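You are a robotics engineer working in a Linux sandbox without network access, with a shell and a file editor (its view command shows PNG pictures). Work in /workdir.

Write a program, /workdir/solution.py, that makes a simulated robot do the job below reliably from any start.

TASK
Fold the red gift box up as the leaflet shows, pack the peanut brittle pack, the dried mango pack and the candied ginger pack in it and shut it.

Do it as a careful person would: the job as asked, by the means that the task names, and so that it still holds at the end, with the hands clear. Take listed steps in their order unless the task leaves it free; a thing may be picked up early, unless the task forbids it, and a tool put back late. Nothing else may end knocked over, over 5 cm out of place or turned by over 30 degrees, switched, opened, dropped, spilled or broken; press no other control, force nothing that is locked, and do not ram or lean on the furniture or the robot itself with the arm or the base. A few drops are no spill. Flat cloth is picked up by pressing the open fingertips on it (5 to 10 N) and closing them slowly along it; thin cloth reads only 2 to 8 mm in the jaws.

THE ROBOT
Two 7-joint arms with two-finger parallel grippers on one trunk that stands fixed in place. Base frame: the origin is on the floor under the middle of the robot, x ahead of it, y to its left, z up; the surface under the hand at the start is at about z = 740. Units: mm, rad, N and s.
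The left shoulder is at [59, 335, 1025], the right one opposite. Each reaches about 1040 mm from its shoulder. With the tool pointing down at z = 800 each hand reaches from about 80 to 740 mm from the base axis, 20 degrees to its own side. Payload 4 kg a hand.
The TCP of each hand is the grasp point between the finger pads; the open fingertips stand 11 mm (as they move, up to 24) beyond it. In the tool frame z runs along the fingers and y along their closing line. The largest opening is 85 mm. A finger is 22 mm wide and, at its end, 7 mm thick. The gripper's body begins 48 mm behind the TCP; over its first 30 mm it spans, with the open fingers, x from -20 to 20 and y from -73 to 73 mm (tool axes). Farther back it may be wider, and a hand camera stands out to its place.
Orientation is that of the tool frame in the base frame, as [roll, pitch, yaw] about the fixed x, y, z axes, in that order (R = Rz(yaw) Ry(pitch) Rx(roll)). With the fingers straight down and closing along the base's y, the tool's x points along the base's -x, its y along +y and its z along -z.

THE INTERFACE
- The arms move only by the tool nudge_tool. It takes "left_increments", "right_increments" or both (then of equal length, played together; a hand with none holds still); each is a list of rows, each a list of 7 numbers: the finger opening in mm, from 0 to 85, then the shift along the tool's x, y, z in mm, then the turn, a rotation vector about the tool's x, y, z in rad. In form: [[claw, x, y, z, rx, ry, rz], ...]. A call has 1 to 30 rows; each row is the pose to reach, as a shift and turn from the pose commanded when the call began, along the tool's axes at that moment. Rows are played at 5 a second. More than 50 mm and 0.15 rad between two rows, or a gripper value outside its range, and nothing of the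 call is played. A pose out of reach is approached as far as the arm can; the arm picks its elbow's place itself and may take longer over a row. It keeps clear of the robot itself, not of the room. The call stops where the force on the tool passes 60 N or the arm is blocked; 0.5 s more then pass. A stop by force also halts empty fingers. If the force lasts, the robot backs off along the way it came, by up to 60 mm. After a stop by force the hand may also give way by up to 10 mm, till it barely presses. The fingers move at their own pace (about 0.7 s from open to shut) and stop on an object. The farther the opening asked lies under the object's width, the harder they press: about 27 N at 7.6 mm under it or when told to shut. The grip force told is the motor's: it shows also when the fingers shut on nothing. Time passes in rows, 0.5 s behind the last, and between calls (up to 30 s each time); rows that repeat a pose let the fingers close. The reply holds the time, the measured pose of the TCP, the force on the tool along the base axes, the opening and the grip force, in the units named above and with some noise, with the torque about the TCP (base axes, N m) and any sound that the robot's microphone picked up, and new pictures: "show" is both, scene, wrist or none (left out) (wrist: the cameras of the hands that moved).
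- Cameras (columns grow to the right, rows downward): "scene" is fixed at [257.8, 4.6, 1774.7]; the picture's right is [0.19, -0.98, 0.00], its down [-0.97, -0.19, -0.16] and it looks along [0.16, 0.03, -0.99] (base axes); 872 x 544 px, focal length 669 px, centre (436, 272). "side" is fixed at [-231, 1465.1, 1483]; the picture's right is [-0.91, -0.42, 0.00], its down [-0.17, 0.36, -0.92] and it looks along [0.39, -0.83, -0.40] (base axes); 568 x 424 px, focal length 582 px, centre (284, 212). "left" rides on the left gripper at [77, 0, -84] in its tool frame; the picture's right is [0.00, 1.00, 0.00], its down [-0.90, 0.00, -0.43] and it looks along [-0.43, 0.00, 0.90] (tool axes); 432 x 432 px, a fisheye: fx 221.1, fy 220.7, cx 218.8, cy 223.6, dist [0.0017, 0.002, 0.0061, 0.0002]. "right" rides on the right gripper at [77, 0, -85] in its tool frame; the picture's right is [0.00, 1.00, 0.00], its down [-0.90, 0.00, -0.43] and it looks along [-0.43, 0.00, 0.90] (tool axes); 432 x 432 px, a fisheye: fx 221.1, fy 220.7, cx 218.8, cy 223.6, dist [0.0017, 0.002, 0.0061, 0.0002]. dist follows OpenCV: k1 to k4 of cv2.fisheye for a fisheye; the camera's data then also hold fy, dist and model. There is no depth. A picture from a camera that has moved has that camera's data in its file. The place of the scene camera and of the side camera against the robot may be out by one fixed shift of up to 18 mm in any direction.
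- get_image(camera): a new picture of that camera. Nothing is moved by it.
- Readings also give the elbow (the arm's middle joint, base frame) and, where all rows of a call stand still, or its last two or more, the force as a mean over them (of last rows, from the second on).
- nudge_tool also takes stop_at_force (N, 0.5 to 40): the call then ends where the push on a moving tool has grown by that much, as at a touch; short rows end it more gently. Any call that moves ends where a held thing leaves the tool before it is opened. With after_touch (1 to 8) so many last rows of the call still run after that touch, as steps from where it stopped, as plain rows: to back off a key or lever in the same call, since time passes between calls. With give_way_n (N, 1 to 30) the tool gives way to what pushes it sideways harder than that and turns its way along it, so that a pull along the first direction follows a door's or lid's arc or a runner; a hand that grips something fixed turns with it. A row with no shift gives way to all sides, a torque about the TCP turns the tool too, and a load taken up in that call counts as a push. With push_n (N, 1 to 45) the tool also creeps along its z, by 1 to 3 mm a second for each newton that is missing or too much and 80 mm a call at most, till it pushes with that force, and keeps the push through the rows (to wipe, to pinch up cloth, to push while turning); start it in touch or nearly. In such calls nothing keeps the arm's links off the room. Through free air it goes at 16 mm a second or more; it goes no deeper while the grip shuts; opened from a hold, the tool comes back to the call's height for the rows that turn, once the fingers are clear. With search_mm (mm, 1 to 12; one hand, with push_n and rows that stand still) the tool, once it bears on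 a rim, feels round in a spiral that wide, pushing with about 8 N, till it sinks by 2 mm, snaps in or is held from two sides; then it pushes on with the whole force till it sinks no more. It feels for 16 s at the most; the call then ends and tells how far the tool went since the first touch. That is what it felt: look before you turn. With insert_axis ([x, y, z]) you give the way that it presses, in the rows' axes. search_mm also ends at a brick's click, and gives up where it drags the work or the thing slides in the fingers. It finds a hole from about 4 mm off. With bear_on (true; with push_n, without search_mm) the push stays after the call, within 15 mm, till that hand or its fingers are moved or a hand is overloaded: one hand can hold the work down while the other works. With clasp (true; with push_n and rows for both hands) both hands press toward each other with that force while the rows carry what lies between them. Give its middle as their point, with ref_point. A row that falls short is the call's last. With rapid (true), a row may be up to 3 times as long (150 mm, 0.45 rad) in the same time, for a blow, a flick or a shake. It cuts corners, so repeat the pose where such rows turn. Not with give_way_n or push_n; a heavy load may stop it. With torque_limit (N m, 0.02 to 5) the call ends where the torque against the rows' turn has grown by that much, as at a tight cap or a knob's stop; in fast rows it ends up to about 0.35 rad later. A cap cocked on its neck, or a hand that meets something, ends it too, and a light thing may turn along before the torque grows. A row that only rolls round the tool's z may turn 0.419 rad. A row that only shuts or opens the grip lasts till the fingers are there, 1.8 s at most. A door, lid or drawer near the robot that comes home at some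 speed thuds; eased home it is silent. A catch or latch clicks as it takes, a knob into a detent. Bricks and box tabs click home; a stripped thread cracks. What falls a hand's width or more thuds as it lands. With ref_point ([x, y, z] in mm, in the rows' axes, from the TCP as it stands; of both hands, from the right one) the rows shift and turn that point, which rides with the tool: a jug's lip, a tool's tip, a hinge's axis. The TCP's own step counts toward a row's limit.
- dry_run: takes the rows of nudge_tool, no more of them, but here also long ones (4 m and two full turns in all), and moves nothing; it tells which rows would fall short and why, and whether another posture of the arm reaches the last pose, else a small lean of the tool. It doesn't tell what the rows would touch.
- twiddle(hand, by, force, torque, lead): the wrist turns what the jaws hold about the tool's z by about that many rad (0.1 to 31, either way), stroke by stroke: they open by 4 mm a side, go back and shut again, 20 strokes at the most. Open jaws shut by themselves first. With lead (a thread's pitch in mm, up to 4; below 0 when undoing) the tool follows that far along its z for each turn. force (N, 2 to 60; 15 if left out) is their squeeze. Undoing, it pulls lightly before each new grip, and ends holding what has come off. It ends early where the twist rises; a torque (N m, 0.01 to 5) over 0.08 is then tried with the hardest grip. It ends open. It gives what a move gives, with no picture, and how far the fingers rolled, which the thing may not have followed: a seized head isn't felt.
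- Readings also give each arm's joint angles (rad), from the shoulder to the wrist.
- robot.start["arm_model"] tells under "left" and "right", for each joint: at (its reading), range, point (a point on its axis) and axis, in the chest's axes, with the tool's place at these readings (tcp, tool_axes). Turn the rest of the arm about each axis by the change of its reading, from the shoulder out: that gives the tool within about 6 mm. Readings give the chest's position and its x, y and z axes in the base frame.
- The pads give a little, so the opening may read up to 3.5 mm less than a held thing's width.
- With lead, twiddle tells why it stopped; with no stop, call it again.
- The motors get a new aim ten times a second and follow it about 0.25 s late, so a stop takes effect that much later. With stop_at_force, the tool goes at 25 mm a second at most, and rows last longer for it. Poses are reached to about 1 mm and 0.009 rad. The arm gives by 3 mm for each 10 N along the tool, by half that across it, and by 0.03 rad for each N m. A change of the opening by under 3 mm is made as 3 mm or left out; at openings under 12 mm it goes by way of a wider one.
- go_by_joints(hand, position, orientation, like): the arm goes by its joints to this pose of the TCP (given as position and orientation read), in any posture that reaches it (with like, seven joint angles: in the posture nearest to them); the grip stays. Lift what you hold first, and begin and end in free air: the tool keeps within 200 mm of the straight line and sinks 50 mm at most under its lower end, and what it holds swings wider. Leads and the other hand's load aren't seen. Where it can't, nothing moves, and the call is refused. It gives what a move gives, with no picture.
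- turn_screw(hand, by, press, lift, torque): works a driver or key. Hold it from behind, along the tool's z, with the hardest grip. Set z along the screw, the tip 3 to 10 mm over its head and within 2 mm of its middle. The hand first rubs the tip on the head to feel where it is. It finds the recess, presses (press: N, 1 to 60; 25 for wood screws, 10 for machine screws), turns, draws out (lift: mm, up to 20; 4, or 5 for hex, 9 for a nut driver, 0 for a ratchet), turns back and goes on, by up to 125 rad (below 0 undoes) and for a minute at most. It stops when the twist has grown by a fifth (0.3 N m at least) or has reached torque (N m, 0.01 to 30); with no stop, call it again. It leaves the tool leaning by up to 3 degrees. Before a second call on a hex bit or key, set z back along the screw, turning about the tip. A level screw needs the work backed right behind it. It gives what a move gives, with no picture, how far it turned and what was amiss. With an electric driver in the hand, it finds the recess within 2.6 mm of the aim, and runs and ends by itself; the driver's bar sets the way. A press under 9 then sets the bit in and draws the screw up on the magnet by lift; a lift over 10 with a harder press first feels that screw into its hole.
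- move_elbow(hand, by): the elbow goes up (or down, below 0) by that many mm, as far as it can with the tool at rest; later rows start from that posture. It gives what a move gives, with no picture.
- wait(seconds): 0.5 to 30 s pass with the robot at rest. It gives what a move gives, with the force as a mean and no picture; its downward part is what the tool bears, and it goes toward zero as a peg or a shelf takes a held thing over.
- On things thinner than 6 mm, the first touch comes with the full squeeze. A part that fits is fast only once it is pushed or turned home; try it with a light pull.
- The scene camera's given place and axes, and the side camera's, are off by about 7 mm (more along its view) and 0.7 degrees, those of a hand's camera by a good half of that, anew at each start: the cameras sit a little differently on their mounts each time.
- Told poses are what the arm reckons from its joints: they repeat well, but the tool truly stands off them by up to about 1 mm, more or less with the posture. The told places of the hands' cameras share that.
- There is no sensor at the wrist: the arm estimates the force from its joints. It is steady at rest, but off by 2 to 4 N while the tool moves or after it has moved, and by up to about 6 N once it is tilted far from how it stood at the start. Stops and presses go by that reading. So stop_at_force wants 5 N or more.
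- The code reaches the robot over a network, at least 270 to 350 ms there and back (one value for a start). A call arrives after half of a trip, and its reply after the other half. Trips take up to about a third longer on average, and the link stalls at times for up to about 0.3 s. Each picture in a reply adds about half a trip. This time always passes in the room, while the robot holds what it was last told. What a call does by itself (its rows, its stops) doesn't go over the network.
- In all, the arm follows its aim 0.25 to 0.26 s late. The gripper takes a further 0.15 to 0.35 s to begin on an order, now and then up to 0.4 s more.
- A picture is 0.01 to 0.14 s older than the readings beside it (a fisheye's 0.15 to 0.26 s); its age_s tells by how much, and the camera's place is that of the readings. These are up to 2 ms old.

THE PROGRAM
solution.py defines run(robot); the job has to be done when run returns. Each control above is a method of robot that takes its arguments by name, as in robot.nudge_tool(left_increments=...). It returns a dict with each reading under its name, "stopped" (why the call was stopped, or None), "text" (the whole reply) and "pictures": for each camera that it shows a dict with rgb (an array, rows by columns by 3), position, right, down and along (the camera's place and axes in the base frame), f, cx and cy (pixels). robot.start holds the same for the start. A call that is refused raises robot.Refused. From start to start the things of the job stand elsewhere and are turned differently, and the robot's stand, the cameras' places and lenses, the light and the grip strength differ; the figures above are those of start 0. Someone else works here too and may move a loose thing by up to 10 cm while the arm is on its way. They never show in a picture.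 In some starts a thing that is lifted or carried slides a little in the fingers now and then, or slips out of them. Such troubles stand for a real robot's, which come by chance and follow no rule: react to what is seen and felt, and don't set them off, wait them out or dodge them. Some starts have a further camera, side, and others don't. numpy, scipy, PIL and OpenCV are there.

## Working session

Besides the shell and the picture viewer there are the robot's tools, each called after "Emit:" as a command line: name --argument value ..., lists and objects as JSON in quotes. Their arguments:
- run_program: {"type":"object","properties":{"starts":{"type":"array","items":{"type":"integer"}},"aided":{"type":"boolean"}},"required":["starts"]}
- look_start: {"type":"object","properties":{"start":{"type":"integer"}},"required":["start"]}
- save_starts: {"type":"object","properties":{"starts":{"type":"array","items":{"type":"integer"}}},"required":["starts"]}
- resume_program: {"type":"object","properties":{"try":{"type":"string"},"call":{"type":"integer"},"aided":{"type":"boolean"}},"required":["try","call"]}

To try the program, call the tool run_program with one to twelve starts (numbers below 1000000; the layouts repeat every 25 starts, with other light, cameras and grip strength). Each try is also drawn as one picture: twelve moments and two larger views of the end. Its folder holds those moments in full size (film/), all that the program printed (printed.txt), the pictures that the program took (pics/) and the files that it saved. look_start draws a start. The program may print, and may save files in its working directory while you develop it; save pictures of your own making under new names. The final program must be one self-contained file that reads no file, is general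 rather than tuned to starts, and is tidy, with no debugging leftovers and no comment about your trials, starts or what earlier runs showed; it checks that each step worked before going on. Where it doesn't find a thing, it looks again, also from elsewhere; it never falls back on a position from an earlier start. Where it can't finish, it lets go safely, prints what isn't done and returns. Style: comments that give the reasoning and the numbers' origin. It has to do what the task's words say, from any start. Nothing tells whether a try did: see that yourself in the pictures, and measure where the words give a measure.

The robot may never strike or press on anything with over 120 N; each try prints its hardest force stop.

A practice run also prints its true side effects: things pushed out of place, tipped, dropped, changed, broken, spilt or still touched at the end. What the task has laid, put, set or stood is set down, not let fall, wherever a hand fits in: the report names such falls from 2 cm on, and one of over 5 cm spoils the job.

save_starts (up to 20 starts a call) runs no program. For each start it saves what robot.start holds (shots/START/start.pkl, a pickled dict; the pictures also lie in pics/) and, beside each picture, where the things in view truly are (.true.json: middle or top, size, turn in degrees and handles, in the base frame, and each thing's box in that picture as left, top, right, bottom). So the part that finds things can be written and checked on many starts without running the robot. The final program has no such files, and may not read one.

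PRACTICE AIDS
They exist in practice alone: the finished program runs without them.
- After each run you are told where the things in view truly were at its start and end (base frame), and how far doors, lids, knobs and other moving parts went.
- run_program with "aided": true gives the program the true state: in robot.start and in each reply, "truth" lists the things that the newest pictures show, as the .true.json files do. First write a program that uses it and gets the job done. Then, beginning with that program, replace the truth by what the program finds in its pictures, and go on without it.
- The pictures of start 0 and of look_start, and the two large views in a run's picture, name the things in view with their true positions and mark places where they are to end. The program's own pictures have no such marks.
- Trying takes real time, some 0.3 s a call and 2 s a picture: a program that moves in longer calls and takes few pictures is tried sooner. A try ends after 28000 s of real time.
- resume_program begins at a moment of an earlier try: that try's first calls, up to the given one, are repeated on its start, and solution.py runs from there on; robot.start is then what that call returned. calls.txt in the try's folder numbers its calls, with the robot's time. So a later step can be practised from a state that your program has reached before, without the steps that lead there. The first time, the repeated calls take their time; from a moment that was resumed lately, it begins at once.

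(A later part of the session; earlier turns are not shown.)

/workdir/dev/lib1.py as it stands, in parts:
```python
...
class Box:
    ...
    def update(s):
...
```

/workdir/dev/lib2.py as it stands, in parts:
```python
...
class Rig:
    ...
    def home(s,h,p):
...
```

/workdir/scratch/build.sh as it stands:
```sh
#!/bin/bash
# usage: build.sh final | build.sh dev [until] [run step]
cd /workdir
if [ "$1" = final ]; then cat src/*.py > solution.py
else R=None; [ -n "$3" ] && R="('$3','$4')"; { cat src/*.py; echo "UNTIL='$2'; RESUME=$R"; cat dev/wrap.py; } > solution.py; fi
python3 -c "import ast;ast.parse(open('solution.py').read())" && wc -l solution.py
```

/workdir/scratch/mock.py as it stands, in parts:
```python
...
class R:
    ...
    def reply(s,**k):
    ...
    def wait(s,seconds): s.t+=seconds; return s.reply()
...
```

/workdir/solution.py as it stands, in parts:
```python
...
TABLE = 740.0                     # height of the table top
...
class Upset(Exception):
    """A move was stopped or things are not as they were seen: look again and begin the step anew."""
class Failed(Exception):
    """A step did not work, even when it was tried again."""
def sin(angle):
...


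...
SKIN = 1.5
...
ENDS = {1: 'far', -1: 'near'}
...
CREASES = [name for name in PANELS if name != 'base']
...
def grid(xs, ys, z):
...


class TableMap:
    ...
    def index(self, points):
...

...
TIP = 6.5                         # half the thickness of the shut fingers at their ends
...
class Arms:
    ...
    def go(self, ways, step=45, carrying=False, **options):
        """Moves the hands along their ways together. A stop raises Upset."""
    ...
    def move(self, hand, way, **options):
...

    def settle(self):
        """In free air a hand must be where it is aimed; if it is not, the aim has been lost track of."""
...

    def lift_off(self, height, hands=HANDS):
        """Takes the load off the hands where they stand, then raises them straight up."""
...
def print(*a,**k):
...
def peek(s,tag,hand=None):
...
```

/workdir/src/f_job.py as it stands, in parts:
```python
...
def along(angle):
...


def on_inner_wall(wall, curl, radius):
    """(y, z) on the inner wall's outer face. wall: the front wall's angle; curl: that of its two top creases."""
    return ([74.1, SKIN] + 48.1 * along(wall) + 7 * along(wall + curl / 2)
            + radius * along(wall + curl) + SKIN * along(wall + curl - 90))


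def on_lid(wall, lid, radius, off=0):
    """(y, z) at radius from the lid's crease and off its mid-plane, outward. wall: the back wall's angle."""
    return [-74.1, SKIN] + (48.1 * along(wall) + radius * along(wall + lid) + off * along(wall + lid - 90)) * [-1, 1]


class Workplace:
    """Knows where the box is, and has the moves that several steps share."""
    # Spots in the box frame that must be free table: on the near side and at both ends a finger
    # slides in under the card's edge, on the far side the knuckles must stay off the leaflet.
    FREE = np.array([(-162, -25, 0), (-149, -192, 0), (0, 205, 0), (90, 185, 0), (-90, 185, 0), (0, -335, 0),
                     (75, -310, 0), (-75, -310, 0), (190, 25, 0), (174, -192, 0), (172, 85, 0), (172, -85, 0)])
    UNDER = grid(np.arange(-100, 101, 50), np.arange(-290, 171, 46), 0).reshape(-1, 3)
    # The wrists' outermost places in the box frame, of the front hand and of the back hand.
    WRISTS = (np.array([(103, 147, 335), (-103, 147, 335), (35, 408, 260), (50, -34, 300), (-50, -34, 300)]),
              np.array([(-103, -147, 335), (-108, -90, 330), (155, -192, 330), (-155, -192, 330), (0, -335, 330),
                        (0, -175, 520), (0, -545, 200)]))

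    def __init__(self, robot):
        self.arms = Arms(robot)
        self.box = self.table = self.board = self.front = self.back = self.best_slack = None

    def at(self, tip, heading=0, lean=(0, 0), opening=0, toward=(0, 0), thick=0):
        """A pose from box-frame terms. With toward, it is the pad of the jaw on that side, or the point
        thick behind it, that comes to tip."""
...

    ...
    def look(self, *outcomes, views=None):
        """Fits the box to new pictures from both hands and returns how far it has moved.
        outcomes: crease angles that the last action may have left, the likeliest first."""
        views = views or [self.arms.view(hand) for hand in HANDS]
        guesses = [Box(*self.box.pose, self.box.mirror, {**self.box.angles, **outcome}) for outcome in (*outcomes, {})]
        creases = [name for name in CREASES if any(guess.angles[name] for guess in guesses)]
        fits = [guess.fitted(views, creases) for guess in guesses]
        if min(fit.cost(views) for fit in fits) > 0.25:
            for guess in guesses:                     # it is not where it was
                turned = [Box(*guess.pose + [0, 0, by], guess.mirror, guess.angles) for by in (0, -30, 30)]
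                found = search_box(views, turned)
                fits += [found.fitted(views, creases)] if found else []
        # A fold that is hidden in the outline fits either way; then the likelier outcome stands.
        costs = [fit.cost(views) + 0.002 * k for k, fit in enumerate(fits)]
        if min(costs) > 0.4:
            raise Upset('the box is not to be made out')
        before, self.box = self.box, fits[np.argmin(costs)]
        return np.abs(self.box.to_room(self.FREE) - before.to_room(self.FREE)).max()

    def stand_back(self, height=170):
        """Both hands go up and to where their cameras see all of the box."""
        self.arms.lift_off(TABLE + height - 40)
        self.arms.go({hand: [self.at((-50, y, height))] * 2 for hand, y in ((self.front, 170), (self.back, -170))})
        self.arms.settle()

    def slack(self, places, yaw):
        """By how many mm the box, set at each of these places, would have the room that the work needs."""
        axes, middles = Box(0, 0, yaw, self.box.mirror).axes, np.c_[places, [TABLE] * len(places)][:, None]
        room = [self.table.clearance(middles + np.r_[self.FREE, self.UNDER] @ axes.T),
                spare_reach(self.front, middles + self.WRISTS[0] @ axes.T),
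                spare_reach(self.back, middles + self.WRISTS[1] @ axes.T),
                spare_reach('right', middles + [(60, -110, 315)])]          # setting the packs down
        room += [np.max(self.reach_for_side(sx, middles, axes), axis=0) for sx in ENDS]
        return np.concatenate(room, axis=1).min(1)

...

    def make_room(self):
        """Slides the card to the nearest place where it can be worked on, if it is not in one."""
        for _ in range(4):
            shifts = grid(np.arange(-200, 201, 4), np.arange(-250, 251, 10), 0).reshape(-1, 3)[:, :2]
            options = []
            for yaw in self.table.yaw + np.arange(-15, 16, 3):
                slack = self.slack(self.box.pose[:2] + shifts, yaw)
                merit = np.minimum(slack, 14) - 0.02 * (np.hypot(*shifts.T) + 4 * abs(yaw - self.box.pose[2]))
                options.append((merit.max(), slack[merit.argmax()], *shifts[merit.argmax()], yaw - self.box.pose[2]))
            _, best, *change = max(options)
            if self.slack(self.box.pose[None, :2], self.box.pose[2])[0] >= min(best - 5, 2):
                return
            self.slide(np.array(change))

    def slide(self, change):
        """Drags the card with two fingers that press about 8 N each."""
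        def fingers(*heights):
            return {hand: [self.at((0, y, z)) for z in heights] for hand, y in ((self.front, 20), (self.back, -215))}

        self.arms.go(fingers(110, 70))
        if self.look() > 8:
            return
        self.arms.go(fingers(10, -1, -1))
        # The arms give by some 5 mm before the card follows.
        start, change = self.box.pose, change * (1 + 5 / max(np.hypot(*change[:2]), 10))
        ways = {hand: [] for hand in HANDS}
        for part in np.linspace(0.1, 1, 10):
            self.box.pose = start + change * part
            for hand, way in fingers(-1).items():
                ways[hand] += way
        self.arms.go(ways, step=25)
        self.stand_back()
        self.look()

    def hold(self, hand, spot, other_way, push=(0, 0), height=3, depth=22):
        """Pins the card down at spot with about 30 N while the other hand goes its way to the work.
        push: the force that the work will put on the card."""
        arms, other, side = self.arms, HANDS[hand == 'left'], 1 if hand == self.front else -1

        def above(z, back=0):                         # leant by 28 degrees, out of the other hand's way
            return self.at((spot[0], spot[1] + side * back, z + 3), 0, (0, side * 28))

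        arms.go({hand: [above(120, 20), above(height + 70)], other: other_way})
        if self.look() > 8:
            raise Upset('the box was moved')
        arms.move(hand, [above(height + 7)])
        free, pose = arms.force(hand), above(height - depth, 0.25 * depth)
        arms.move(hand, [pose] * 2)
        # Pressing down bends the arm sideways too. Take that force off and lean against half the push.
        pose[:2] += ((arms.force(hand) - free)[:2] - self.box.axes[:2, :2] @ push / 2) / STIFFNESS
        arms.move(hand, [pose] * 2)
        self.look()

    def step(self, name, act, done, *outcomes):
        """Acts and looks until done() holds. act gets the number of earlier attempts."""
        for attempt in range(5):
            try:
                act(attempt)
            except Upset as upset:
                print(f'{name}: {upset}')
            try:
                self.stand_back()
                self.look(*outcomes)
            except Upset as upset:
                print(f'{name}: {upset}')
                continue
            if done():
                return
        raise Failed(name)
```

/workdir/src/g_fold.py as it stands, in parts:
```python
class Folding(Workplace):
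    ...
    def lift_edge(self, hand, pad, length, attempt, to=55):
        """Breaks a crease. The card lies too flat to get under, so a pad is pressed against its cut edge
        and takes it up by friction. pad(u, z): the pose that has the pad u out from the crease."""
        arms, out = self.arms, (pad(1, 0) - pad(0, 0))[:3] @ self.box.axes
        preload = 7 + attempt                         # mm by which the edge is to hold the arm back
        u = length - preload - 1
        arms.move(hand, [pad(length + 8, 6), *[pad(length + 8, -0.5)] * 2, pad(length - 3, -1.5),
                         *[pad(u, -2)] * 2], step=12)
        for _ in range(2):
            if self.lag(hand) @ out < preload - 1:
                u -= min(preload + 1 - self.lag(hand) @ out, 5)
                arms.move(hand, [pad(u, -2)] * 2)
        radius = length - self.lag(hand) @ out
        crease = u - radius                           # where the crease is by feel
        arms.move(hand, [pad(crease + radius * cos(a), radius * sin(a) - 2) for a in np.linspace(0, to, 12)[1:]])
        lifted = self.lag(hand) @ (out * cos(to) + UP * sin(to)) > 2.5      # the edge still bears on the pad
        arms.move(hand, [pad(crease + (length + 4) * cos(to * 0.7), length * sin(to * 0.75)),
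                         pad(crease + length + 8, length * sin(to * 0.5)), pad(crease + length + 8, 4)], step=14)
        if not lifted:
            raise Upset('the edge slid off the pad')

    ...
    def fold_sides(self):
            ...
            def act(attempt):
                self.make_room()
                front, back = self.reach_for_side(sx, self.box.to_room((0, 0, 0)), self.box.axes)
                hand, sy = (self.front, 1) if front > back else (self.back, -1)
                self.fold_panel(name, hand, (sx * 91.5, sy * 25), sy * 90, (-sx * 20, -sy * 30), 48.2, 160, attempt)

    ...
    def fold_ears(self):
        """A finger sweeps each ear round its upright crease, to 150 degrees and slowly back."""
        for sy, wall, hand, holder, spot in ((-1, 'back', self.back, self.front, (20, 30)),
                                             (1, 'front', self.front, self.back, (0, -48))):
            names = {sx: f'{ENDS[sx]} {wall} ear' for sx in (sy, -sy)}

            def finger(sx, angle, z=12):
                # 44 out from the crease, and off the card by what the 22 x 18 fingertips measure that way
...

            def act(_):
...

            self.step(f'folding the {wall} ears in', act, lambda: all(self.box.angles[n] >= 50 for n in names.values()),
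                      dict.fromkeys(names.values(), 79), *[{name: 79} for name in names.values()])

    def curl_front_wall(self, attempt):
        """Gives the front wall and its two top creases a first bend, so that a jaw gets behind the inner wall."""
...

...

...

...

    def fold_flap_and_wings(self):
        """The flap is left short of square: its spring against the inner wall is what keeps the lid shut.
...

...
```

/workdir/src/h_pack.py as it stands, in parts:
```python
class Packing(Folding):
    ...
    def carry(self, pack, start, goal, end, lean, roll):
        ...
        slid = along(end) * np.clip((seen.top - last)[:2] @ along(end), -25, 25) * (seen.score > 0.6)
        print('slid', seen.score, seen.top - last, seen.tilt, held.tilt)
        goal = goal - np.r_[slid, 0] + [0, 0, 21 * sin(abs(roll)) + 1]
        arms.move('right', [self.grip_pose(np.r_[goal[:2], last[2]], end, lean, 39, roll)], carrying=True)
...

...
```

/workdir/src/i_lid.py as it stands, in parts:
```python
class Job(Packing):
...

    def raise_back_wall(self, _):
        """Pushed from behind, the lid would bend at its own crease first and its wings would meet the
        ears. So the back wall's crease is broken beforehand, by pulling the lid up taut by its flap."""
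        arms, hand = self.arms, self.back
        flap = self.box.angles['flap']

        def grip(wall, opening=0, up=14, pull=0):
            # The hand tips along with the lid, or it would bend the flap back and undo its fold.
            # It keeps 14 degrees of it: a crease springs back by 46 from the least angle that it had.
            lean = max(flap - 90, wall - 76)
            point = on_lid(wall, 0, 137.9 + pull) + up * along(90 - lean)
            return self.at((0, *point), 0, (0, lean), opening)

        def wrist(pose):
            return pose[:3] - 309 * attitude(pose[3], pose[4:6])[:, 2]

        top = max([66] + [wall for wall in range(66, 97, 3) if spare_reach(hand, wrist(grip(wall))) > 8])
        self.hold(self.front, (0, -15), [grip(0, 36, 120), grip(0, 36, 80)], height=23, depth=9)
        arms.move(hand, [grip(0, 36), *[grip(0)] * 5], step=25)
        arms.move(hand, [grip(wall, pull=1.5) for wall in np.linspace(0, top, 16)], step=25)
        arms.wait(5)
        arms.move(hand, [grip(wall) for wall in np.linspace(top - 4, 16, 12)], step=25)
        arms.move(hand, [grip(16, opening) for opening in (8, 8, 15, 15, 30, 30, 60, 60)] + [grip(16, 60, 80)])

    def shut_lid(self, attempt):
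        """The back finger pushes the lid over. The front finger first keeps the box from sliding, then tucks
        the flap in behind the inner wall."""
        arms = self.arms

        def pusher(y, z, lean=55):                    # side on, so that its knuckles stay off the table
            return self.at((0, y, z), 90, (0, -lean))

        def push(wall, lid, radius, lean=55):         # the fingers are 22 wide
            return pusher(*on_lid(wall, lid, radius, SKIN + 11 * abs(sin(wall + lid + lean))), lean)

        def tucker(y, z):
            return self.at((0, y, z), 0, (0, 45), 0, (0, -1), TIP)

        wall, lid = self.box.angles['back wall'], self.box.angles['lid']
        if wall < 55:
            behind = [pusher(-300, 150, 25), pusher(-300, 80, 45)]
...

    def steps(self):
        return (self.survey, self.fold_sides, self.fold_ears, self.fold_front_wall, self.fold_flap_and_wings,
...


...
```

View /workdir/scratch/m.png

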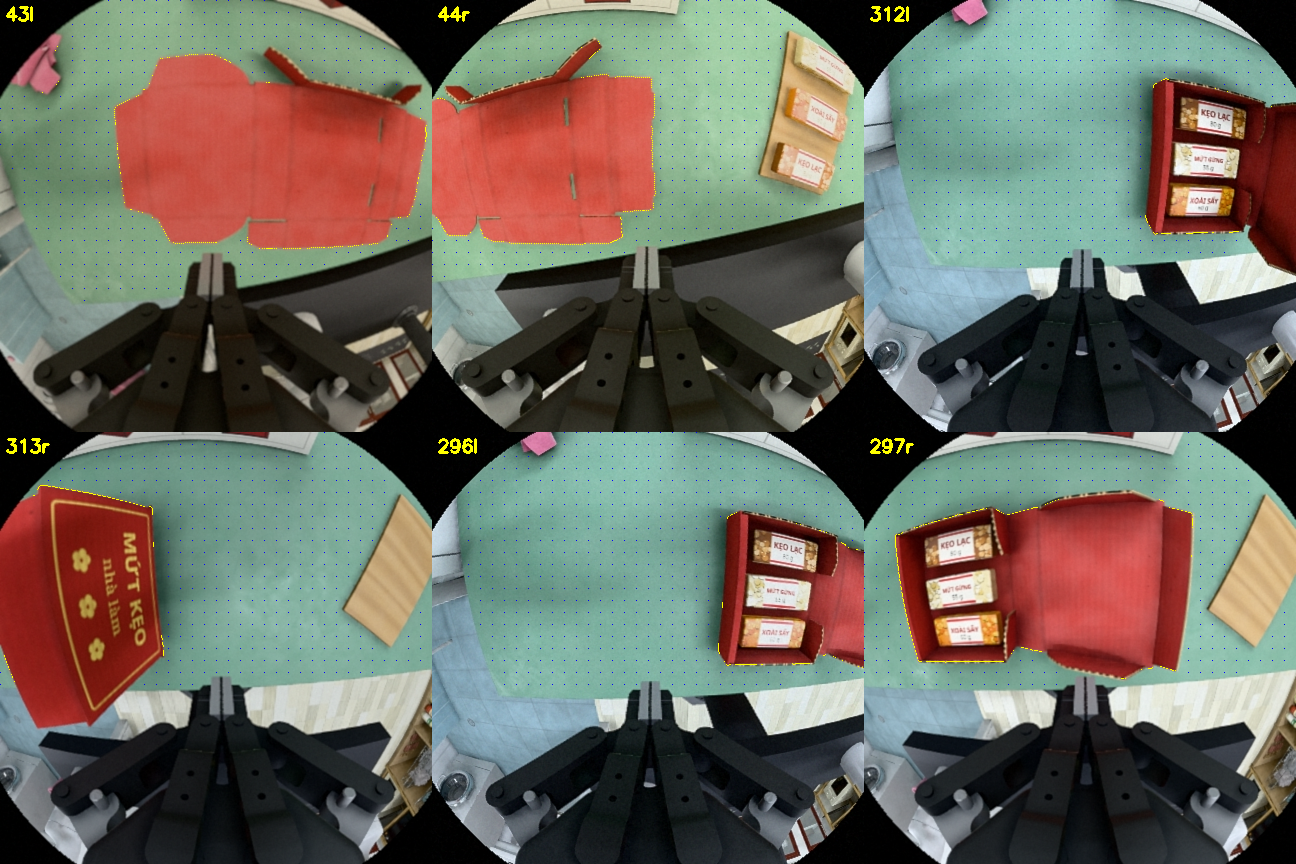

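```bash
cd /workdir && python3 - <<'EOF'
def sub(p,old,new,n=1):
    s=open(p).read(); assert old in s,(p,old[:60]); open(p,'w').write(s.replace(old,new))
def between(p,a,b,new):
    s=open(p).read(); i=s.index(a); j=s.index(b,i) if b else len(s); open(p,'w').write(s[:i]+new+s[j:])
p='src/f_job.py'
between(p,"def on_inner_wall","def on_lid",'''def on_inner_wall(wall, curl, radius, off=0):
    """(y, z) at radius from the inner wall's crease and off its mid-plane, outward.
    wall: the front wall's angle; curl: that of its two top creases together."""
    return ([74.1, SKIN] + 48.1 * along(wall) + 7 * along(wall + curl / 2)
            + radius * along(wall + curl) + off * along(wall + curl - 90))


''')
sub(p,"(0, 205, 0), (90, 185, 0)","(0, 205, 0), (0, 270, 0), (90, 185, 0)")
sub(p,"(0, -175, 520)","(0, -150, 520)")
sub(p,"        creases = [name for name in CREASES if any(guess.angles[name] for guess in guesses)]\n","        creases = [name for name in CREASES if any(name in outcome for outcome in outcomes)]\n")
sub(p,"self.box = self.table = self.board = self.front = self.back = self.best_slack = None","self.box = self.table = self.board = self.front = self.back = None")
between(p,"    def stand_back","    def slack",'''    def check_unmoved(self):
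        """A last look before the hands come down; small shifts are simply followed."""
        if self.look() > 15:
            raise Upset('the box was moved')

    def stand_back(self, height=190, spread=140):
        """Both hands go up and to where their cameras see all of the box."""
        self.arms.lift_off(TABLE + height - 40)
        self.arms.go({hand: [self.at((-60, y, height))] * 2 for hand, y in ((self.front, spread), (self.back, -spread - 30))})
        self.arms.settle()

''')
between(p,"    def make_room","    def slide",'''    def make_room(self, tolerance=10):
        """Slides the card to the nearest place where it can be worked on, if it is not in one."""
        shifts = grid(np.arange(-200, 201, 4), np.arange(-250, 251, 10), 0).reshape(-1, 3)[:, :2]
        for _ in range(3):
            options = []
            for yaw in self.table.yaw + np.arange(-15, 16, 3):
                slack = self.slack(self.box.pose[:2] + shifts, yaw)
                merit = np.minimum(slack, 14) - 0.02 * (np.hypot(*shifts.T) + 4 * abs(yaw - self.box.pose[2]))
                options.append((merit.max(), slack[merit.argmax()], *shifts[merit.argmax()], yaw - self.box.pose[2]))
            _, best, *change = max(options)
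            if self.slack(self.box.pose[None, :2], self.box.pose[2])[0] >= min(best, 6) - tolerance:
                return
            self.slide(np.array(change))

''')
sub(p,"""        if self.look() > 8:
            return
        self.arms.go(fingers(10, -1, -1))""","""        self.check_unmoved()
        self.arms.go(fingers(10, -1, -1))""")
sub(p,"""        if self.look() > 8:
            raise Upset('the box was moved')
        arms.move(hand, [above(height + 7)])""","""        self.check_unmoved()
        arms.move(hand, [above(height + 7)])""")
sub(p,"height=3, depth=22","height=3, depth=25"); sub(p,"about 30 N while","about 35 N while")
between(p,"    def step(self",None,'''    def step(self, name, act, done, *outcomes, height=190):
        """Acts and looks until done() holds. act gets the number of earlier attempts."""
        for attempt in range(5):
            try:
                act(attempt)
            except Upset as upset:
                print(f'{name}: {upset}')
            try:
                self.stand_back(height)
                self.look(*outcomes)
                if done():
                    return
            except Upset as upset:
                print(f'{name}: {upset}')
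        raise Failed(name)
''')
p='src/g_fold.py'
sub(p,"preload = 7 + attempt ","preload = 8 + attempt ")
sub(p,"                self.make_room()\n                front, back","                self.make_room(4 if sx == 1 else 10)\n                front, back")
sub(p,"""            self.step(f'folding the {wall} ears in', act, lambda: all(self.box.angles[n] >= 50 for n in names.values()),
                      dict.fromkeys(names.values(), 79), *[{name: 79} for name in names.values()])""","""            self.step(f'folding the {wall} ears in', act, lambda: all(self.box.angles[n] >= 50 for n in names.values()),
                      {**dict.fromkeys(names.values(), 82), 'far side': 88, 'near side': 88},
                      *[{name: 82} for name in names.values()])""")
between(p,"    def curl_front_wall","    def fold_flap_and_wings",'''    def raise_front_wall(self, attempt):
        """Pushed, the strip would only bend at its weakest crease. So its edge is lifted, pinched and pulled
        up taut, which breaks the front wall's crease and leaves the strip standing at about 40 degrees."""
        arms, hand, pad = self.arms, self.front, self.pad(np.array([0, 125.5]), np.array([0, 1]), 0)
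        self.make_room()
        self.hold(self.back, (0, -48), [pad(58, 120), pad(58, 90)], (0, -8))
        if self.box.angles['wall top'] + self.box.angles['inner wall'] < 13:
            arms.move(hand, [pad(58, 20)])
            self.lift_edge(hand, pad, 50, attempt, to=65)

        def jaws(wall, curl, opening=0, radius=28, back=(0, 0)):
            return self.at((0, *(on_inner_wall(wall, curl, radius) + back)), 0, (0, 90 - wall - curl), opening)

        arms.move(hand, [jaws(0, 40, 36, back=(30, 35))])
        arms.move(hand, [jaws(0, 40, 36, back=(28, 0)), jaws(0, 40, 36), *[jaws(0, 40)] * 5], step=12)
        self.peek('pinched', hand)  # DEV
        if arms.reply[hand + '_opening'] < 1.5:
            raise Upset('the inner wall is not in the fingers')
        arms.move(hand, [jaws(wall, 40 - wall / 4, radius=30) for wall in np.linspace(0, 80, 14)])
        self.peek('pulled', hand)  # DEV
        arms.wait(3)
        arms.move(hand, [jaws(wall, 20) for wall in np.linspace(76, 40, 7)]
                  + [jaws(40, 20, opening) for opening in (10, 10, 30, 30)] + [jaws(40, 20, 30, 75)], step=20)

    def roll_inner_wall(self):
        """Brings the front wall upright and the inner wall down, till both stand between the jaws."""
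        angles = self.box.angles

        def inner_jaw(wall, curl):
            lean, point = np.clip(180 - wall - curl, 0, 55), on_inner_wall(wall, curl, 38, SKIN)
            if wall + curl < 125:                     # still pushing with the jaw's back
                point += 7 * along(-lean)
            return self.at((35, *point), 0, (0, lean), 50 if wall + curl <= 180 else 77 - point[0], (0, -1))

        def outer_jaw(y, z, lean, opening):
            return self.at((35, y, z), 0, (0, lean), opening, (0, 1))

        if angles['wall top'] + angles['inner wall'] < 70:
            # The inner jaw pushes the strip up, then draws the inner wall over and down.
            way = [inner_jaw(40, 22) + np.r_[self.box.axes @ back, 0, 0, 0, 0] for back in ((0, 25, 25), (0, 12, -5))]
            way += [inner_jaw(45 + 10 * k, 25 + 3 * k) for k in range(5)]
            way += [inner_jaw(89, curl) for curl in (44, 52, 60, 70, 80, 90, 100, 110, 120, 120, 128, 128, 136, 136, 144, 144)]
        elif angles['front wall'] < 80:
            # It has been down and has sprung open: the outer jaw pushes the wall up, the inner one swings down.
            way = [outer_jaw(*pose) for pose in ((135, 70, 50, 55), (122, 22, 50, 55), (77, 27, 50, 55), (77, 27, 30, 52),
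                                                 (77, 26, 21, 48), (77, 25, 12, 44), (77, 24, 6, 38), (77, 23, 0, 33))]
        else:
            way = [outer_jaw(80, 80, 0, 40), outer_jaw(80, 23, 0, 40)]
        self.arms.move(self.front, way[:1])
        self.arms.move(self.front, way[1:] + [outer_jaw(76.5, 20, 0, opening) for opening in (27, 22, 17, 13) for _ in range(3)],
                       step=14)

    def click_tabs(self):
        """Pinched shut, the inner wall stands over its slots but too high. The other hand presses on the
        wall top with some 35 N, and as the pinch eases the wall slips down and its two tabs click home."""
        arms = self.arms

        def pinch(*openings, z=20):
            arms.move(self.front, [self.at((35, 70.6, z), opening=opening) for opening in openings for _ in range(4)])

        def presser(y, z):
            return self.at((-62, y, z), -90, (-8, -30))

        pinch(0)
        self.peek('tight %.1f' % arms.reply[self.front + '_opening'], self.front)  # DEV
        arms.lift_off(TABLE + 80, [self.back])
        arms.move(self.back, [presser(-10, 100), presser(76, 80), presser(76, 64)])
        for attempt in range(3):
            if arms.clicks >= 2:
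                break
            if attempt:                               # the tabs may stand on the base: draw them up, then in
                arms.move(self.back, [presser(76, 64)], step=10)
                pinch(0)
                pinch(0, z=23)
                pinch(0)
            arms.move(self.back, [presser(76, 34 - 3 * attempt)] * 2, step=5)
            self.peek('pressed %.1f' % arms.reply[self.front + '_opening'], self.back)  # DEV
            pinch(12, 12, 15)
            self.peek('eased %.1f' % arms.reply[self.front + '_opening'], self.back)  # DEV
        arms.move(self.back, [presser(76, 64), presser(70, 85), presser(-30, 120)])
        # Wide open, or a wall that is not locked would wedge itself between the jaws and be carried along.
        arms.move(self.front, [self.at((35, y, z), 0, (0, 0), opening, (0, 1)) for y, z, opening in
                               ((80, 20, 24), (84, 20, 40), (90, 22, 65), (100, 24, 85), (104, 50, 85), (108, 90, 85))], step=8)

    def fold_front_wall(self):
        self.step('raising the front wall', self.raise_front_wall, lambda: self.box.angles['front wall'] > 25,
                  {'front wall': 40, 'wall top': 8, 'inner wall': 15}, {'front wall': 1, 'wall top': 5, 'inner wall': 18})
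        self.arms.clicks, rounds = 0, []

        def act(_):
            self.make_room()
            self.hold(self.back, (0, -48), [self.at((35, 180, 140), 0, (0, 30), 50)], (0, -8))
            self.roll_inner_wall()
            self.click_tabs()
            rounds.append(self.arms.clicks)

        def locked():
            """It stands by itself and has clicked; a wall that stays silent is pressed home three times over."""
            angles = self.box.angles
            stands = angles['front wall'] > 80 and angles['wall top'] + angles['inner wall'] > 140
            return stands and (self.arms.clicks >= 2 or len(rounds) >= 3)

        square = {'front wall': 90, 'wall top': 83, 'inner wall': 97,
                  **{f'{end} {part}': 90 for end in ENDS.values() for part in ('side', 'front ear')}}
        self.step('locking the front wall', act, locked, square, {'front wall': 50, 'wall top': 50, 'inner wall': 55})
        self.box.angles.update(square)

''')
p='src/i_lid.py'
between(p,"    def raise_back_wall","    def steps",'''    def raise_back_wall(self, _):
        """Pushed from behind, the lid would bend at its own crease first and its wings would meet the
        ears. So the back wall's crease is broken beforehand, by pulling the lid up taut by its flap."""
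        arms, hand = self.arms, self.back

        def grip(wall, lean, opening=0, up=14, pull=0):
            return self.at((0, *(on_lid(wall, 0, 137.9 + pull) + up * along(90 - lean))), 0, (0, lean), opening)

        rest = self.box.angles['back wall'] + 0.74 * self.box.angles['lid']     # as seen from the lower crease
        lean = np.clip(rest + self.box.angles['flap'] - 90, -40, 10)
        self.hold(self.front, (0, -15), [grip(rest, lean, 40, 120), grip(rest, lean, 40, 70)], height=23, depth=10)
        arms.move(hand, [grip(rest, lean, 40), *[grip(rest, lean)] * 5], step=25)
        if arms.reply[hand + '_opening'] < 1.5:
            raise Upset('the flap is not in the fingers')
        arms.move(hand, [grip(wall, -5, pull=2) for wall in np.linspace(rest, 88, 15)], step=25)
        self.peek('lifted', hand)  # DEV
        arms.wait(5)
        # That has bent the flap straight, so on the way down the hand tips over and folds it to 130 again.
        arms.move(hand, [grip(wall, np.interp(wall, [10, 70], [50, -5])) for wall in np.linspace(84, 10, 14)], step=25)
        self.peek('refolded', hand)  # DEV
        arms.wait(3)
        arms.move(hand, [grip(wall, lean) for wall, lean in ((12, 30), (14, 12), (15, -2))]
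                  + [grip(15, -2, opening) for opening in (8, 8, 15, 15, 30, 30, 60, 60)] + [grip(15, -2, 60, 80)])

    def shut_lid(self, attempt):
        """The back finger pushes the lid over. The front finger first keeps the box from sliding, then tucks
        the flap in behind the inner wall."""
        arms = self.arms

        def pusher(y, z, lean=55):                    # side on, so that its knuckles stay off the table
            return self.at((0, y, z), 90, (0, -lean))

        def push(wall, lid, radius, lean=55):         # the fingers are 22 wide
            return pusher(*on_lid(wall, lid, radius, SKIN + 11 * abs(sin(wall + lid + lean))), lean)

        def tucker(y, z):
            return self.at((0, y, z), 0, (0, 45), 0, (0, -1), TIP)

        def tuck(lid, flap, radius):
            direction = 90 - lid - flap
            return tucker(*(on_lid(90, lid, 137.9) + radius * along(direction) + SKIN * along(direction + 90)))

        flap = self.box.angles['flap']
        arms.go({self.back: [pusher(-300, 170, 25), pusher(-310, 100, 45)], self.front: [tucker(150, 170), tucker(110, 80)]})
        self.check_unmoved()
        arms.move(self.front, [tucker(86, 42), tucker(76.5, 42)], step=20)
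        arms.move(self.back, [pusher(-300, 13), pusher(-250, 13), push(20, 0, 110), push(30, 4, 108), push(42, 8, 105),
                              push(60, 12, 95), push(76, 16, 80), push(87, 22, 65), push(89, 35, 58)], step=18)
        self.peek('wall up')  # DEV
        arms.move(self.back, [push(89, 48, 55, 50), push(90, 58, 55, 45), push(90, 66, 55, 40)], step=10)
        self.peek('lid 66')  # DEV
        # Sliding up the flap as it pushes, the finger's friction holds the lid up while the flap bends.
        arms.move(self.front, [tucker(100, 46), tucker(102, 90), tuck(66, flap - 20, 38)]
                  + [tuck(66, angle, radius) for angle, radius in zip(np.linspace(flap, 110, 6), np.linspace(32, 25, 6))], step=10)
        self.peek('tucked')  # DEV
        arms.go({self.back: [push(90, lid, 55, 40) for lid in (69, 72, 75, 78, 78)],
                 self.front: [tuck(*bend) for bend in ((69, 111, 25), (72, 112, 25), (75, 112, 22), (77, 112, 17), (77, 112, 17))]})
        self.peek('lowered')  # DEV
        arms.move(self.front, [tucker(70, 64), tucker(95, 66), tucker(110, 100)], step=10)
        self.peek('entered')  # DEV
        arms.move(self.back, [push(90, lid, 55, 40) for lid in (82, 86, 90, 94, 98, 98)], step=8)
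        self.peek('pressed')  # DEV
        arms.move(self.back, [push(90, 75, 55, 40), push(90, 80, 110, 30)] + [push(90, lid, 110, 30) for lid in (85, 89, 92, 95, 95)], step=10)
        self.peek('home')  # DEV
        arms.wait(5)
        arms.move(self.back, [push(90, lid, 110, 30) for lid in (92, 90, 88, 85, 80, 72, 60)], step=8)

    def close_box(self):
        def angle(name):
            return self.box.angles[name]

        def shut():
            if angle('back wall') + angle('lid') < 165:
                return False
            self.stand_back(70, 190)                  # only from low down does a gap show over the walls
            self.look({'back wall': 89, 'lid': 90}, {'back wall': 87, 'lid': 84})
            return angle('back wall') + angle('lid') > 174

        self.step('raising the back wall', self.raise_back_wall,
                  lambda: angle('back wall') + angle('lid') > 9 and angle('flap') > 57,
                  {'back wall': 15, 'lid': 2, 'flap': 70}, {'back wall': 15, 'lid': 2, 'flap': 40})
        self.box.angles.update({f'{end} back ear': 88 for end in ENDS.values()})
        self.step('shutting the lid', self.shut_lid, shut, {'back wall': 88, 'lid': 90, 'flap': 90},
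                  {'back wall': 84, 'lid': 72, 'flap': 90}, {'back wall': 78, 'lid': 55, 'flap': 65},
                  {'back wall': 52, 'lid': 50, 'flap': 60}, height=280)

''')
sub('src/h_pack.py',"        print('slid', seen.score, seen.top - last, seen.tilt, held.tilt)\n","        print('slid %.2f' % seen.score, seen.top - last)  # DEV\n")
EOF
sed -i 's|then cat src/\*.py > solution.py|then cat src/*.py \| grep -v "# DEV$" > solution.py|' scratch/build.sh
scratch/build.sh dev; for s in 2 9 20; do python3 scratch/mock.py $s | tail -7; done
```

```text
1277 solution.py
 slide [337.  224.1   3.8] [ 48.   30.  -19.2] slack -104
raising the front wall: the inner wall is not in the fingers
raising the back wall: the flap is not in the fingers
DONE
end c332 t591

t 591.4000000000005 {}
 slide [391.2 238.2 -17.2] [-8.  30.  10.8] slack -45
raising the front wall: the inner wall is not in the fingers
raising the back wall: the flap is not in the fingers
DONE
end c332 t582

t 581.6000000000005 {}
 slide [345.2 205.2  -9.3] [48.   0.   0.3] slack -36
raising the front wall: the inner wall is not in the fingers
raising the back wall: the flap is not in the fingers
DONE
end c334 t597

t 597.0000000000003 {}
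```

```bash
cd /workdir; ls; ls src dev scratch; wc -l src/* dev/*.py; cat scratch/build.sh; cat scratch/last.sh; ls runs | tail -8
```

```text
__pycache__
dev
pics
runs
scratch
shots
solution.py
src
start0
dev:
e1.py
e2.py
e3.py
e4.py
e5.py
e6.py
e7.py
e8.py
lib0.py
lib1.py
lib2.py
steps1.py
steps2.py
wrap.py

scratch:
a.png
build.sh
cal.pkl
cam.py
last.sh
lay.py
m.png
mock.py
mont.py
ov.py
top.py
v1.py
v2.py
v3.py
v4.py
v5.py
v6.py

src:
a_head.py
b_card.py
c_vision.py
d_packs.py
e_arms.py
f_job.py
g_fold.py
h_pack.py
i_lid.py
    36 src/a_head.py
    57 src/b_card.py
   153 src/c_vision.py
   145 src/d_packs.py
   121 src/e_arms.py
   188 src/f_job.py
   228 src/g_fold.py
   150 src/h_pack.py
   107 src/i_lid.py
    20 dev/e1.py
    31 dev/e2.py
    25 dev/e3.py
     2 dev/e4.py
    28 dev/e5.py
    34 dev/e6.py
    11 dev/e7.py
    27 dev/e8.py
    89 dev/lib0.py
    91 dev/lib1.py
   121 dev/lib2.py
    24 dev/steps1.py
   187 dev/steps2.py
    91 dev/wrap.py
  1966 total
#!/bin/bash
# usage: build.sh final | build.sh dev [until] [run step]
cd /workdir
if [ "$1" = final ]; then cat src/*.py | grep -v "# DEV$" > solution.py
else R=None; [ -n "$3" ] && R="('$3','$4')"; { cat src/*.py; echo "UNTIL='$2'; RESUME=$R"; cat dev/wrap.py; } > solution.py; fi
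python3 -c "import ast;ast.parse(open('solution.py').read())" && wc -l solution.py
#!/bin/bash
n=$(ls /workdir/runs | tail -1 | cut -d_ -f1); for d in /workdir/runs/${n}_*; do echo "# $d"; grep -v -E "${2:-^$}" $d/log.txt | cut -c1-170 | awk '/out of reach/{if(++k>3)next}1' | head -${1:-40}; done
031_start5
031_start9
032_start2
032_start3
032_start5
033_start2
033_start3
033_start5
```

```bash
cd /workdir; cat src/a_head.py src/b_card.py
```

```text
"""Folds the red gift box, packs the three packs into it and shuts it. Units: mm, N, degrees."""
import re

import cv2
import numpy as np
from scipy.optimize import least_squares
from scipy.spatial.transform import Rotation

HANDS = ('left', 'right')
TABLE = 740.0                     # height of the table top
UP = np.array([0.0, 0.0, 1.0])


class Upset(Exception):
    """A move was stopped or things are not as they were seen: look again and begin the step anew."""


class Failed(Exception):
    """A step did not work, even when it was tried again."""


def sin(angle):
    return np.sin(np.radians(angle))


def cos(angle):
    return np.cos(np.radians(angle))


def turn(axis, angle):
    return Rotation.from_rotvec(np.radians(angle) * np.asarray(axis, float)).as_matrix()


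def wrap(angle, period=360):
    return (angle + period / 2) % period - period / 2


# ---------------------------------------------------------------------------- the card
# Box frame: origin on the table under the middle of the base, x away from the robot, y toward
# the front wall (the lid lies at -y). The sizes are measured on the flat blank; it is 3 thick
# and bends about its mid-plane.
SKIN = 1.5


def both_halves(half):
    """Outline of a panel that is symmetric in x, from its corners at x > 0."""
    return half + [(-x, y) for x, y in half[::-1]]


# name: parent, a point of its crease, the direction in which it lies from there, convex outline
PANELS = {
    'base': (None, None, None, both_halves([(91.5, -74.1), (91.5, 74.1)])),
    'front wall': ('base', (0, 74.1), (0, 1), both_halves([(92.5, 74.1), (92.5, 122.2)])),
    'wall top': ('front wall', (0, 122.2), (0, 1), both_halves([(88.5, 122.2), (88.5, 129.2)])),
    'inner wall': ('wall top', (0, 129.2), (0, 1), both_halves([(88.5, 129.2), (85.5, 175.5)])),
    'back wall': ('base', (0, -74.1), (0, -1), both_halves([(92.5, -122.2), (92.5, -74.1)])),
    'lid': ('back wall', (0, -122.2), (0, -1), both_halves([(87.5, -260.1), (87.5, -122.2)])),
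    'flap': ('lid', (0, -260.1), (0, -1), both_halves([(70, -299), (82, -260.1)])),
}
ENDS = {1: 'far', -1: 'near'}
for _sx, _end in ENDS.items():
    for _name, _parent, _hinge, _out, _outline in (
            ('side', 'base', (91.5, 0), (1, 0), [(91.5, -70.8), (139.7, -70.8), (139.7, 70.8), (91.5, 70.8)]),
            ('front ear', _end + ' side', (0, 70.8), (0, 1),
             [(94.5, 70.8), (137.5, 70.8), (137.5, 111), (127, 131), (94.5, 131)]),
            ('back ear', _end + ' side', (0, -70.8), (0, -1),
             [(94.5, -126), (127, -126), (137.5, -106), (137.5, -70.8), (94.5, -70.8)]),
            ('wing', 'lid', (87, 0), (1, 0),
             [(87, -252), (127, -238), (127, -172), (120, -155), (110, -140), (100, -131), (87, -128)])):
        PANELS[_end + ' ' + _name] = (_parent, (_sx * _hinge[0], _hinge[1]), (_sx * _out[0], _out[1]),
                                      [(_sx * x, y) for x, y in _outline])
CREASES = [name for name in PANELS if name != 'base']
# Extra corners along the last edge give every outline seven, so that all fit into one array.
OUTLINES = {name: np.r_[p[3][:-1], np.linspace(p[3][-1], p[3][0], 8 - len(p[3]), endpoint=False)]
            for name, p in PANELS.items()}


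def folded(angles):
    """Corners of both faces of every panel in the box frame, with the creases at these angles."""
    place, faces = {None: (np.eye(3), np.zeros(3))}, []
    for name, (parent, hinge, out, _) in PANELS.items():
        rotation, shift = place[parent]
        if parent:
            x, y = out
            c, s = cos(angles[name]) - 1, sin(angles[name])
            bend = np.array([[1 + c * x * x, 0, -s * x], [0, 1 + c * y * y, -s * y], [s * x, s * y, 1 + c]])
            pivot = np.array([*hinge, SKIN])
            rotation, shift = rotation @ bend, shift + rotation @ (pivot - bend @ pivot)
        place[name] = rotation, shift
        flat = OUTLINES[name] @ rotation[:, :2].T + shift
        faces += [flat, flat + 2 * SKIN * rotation[:, 2]]
    return np.array(faces)
```

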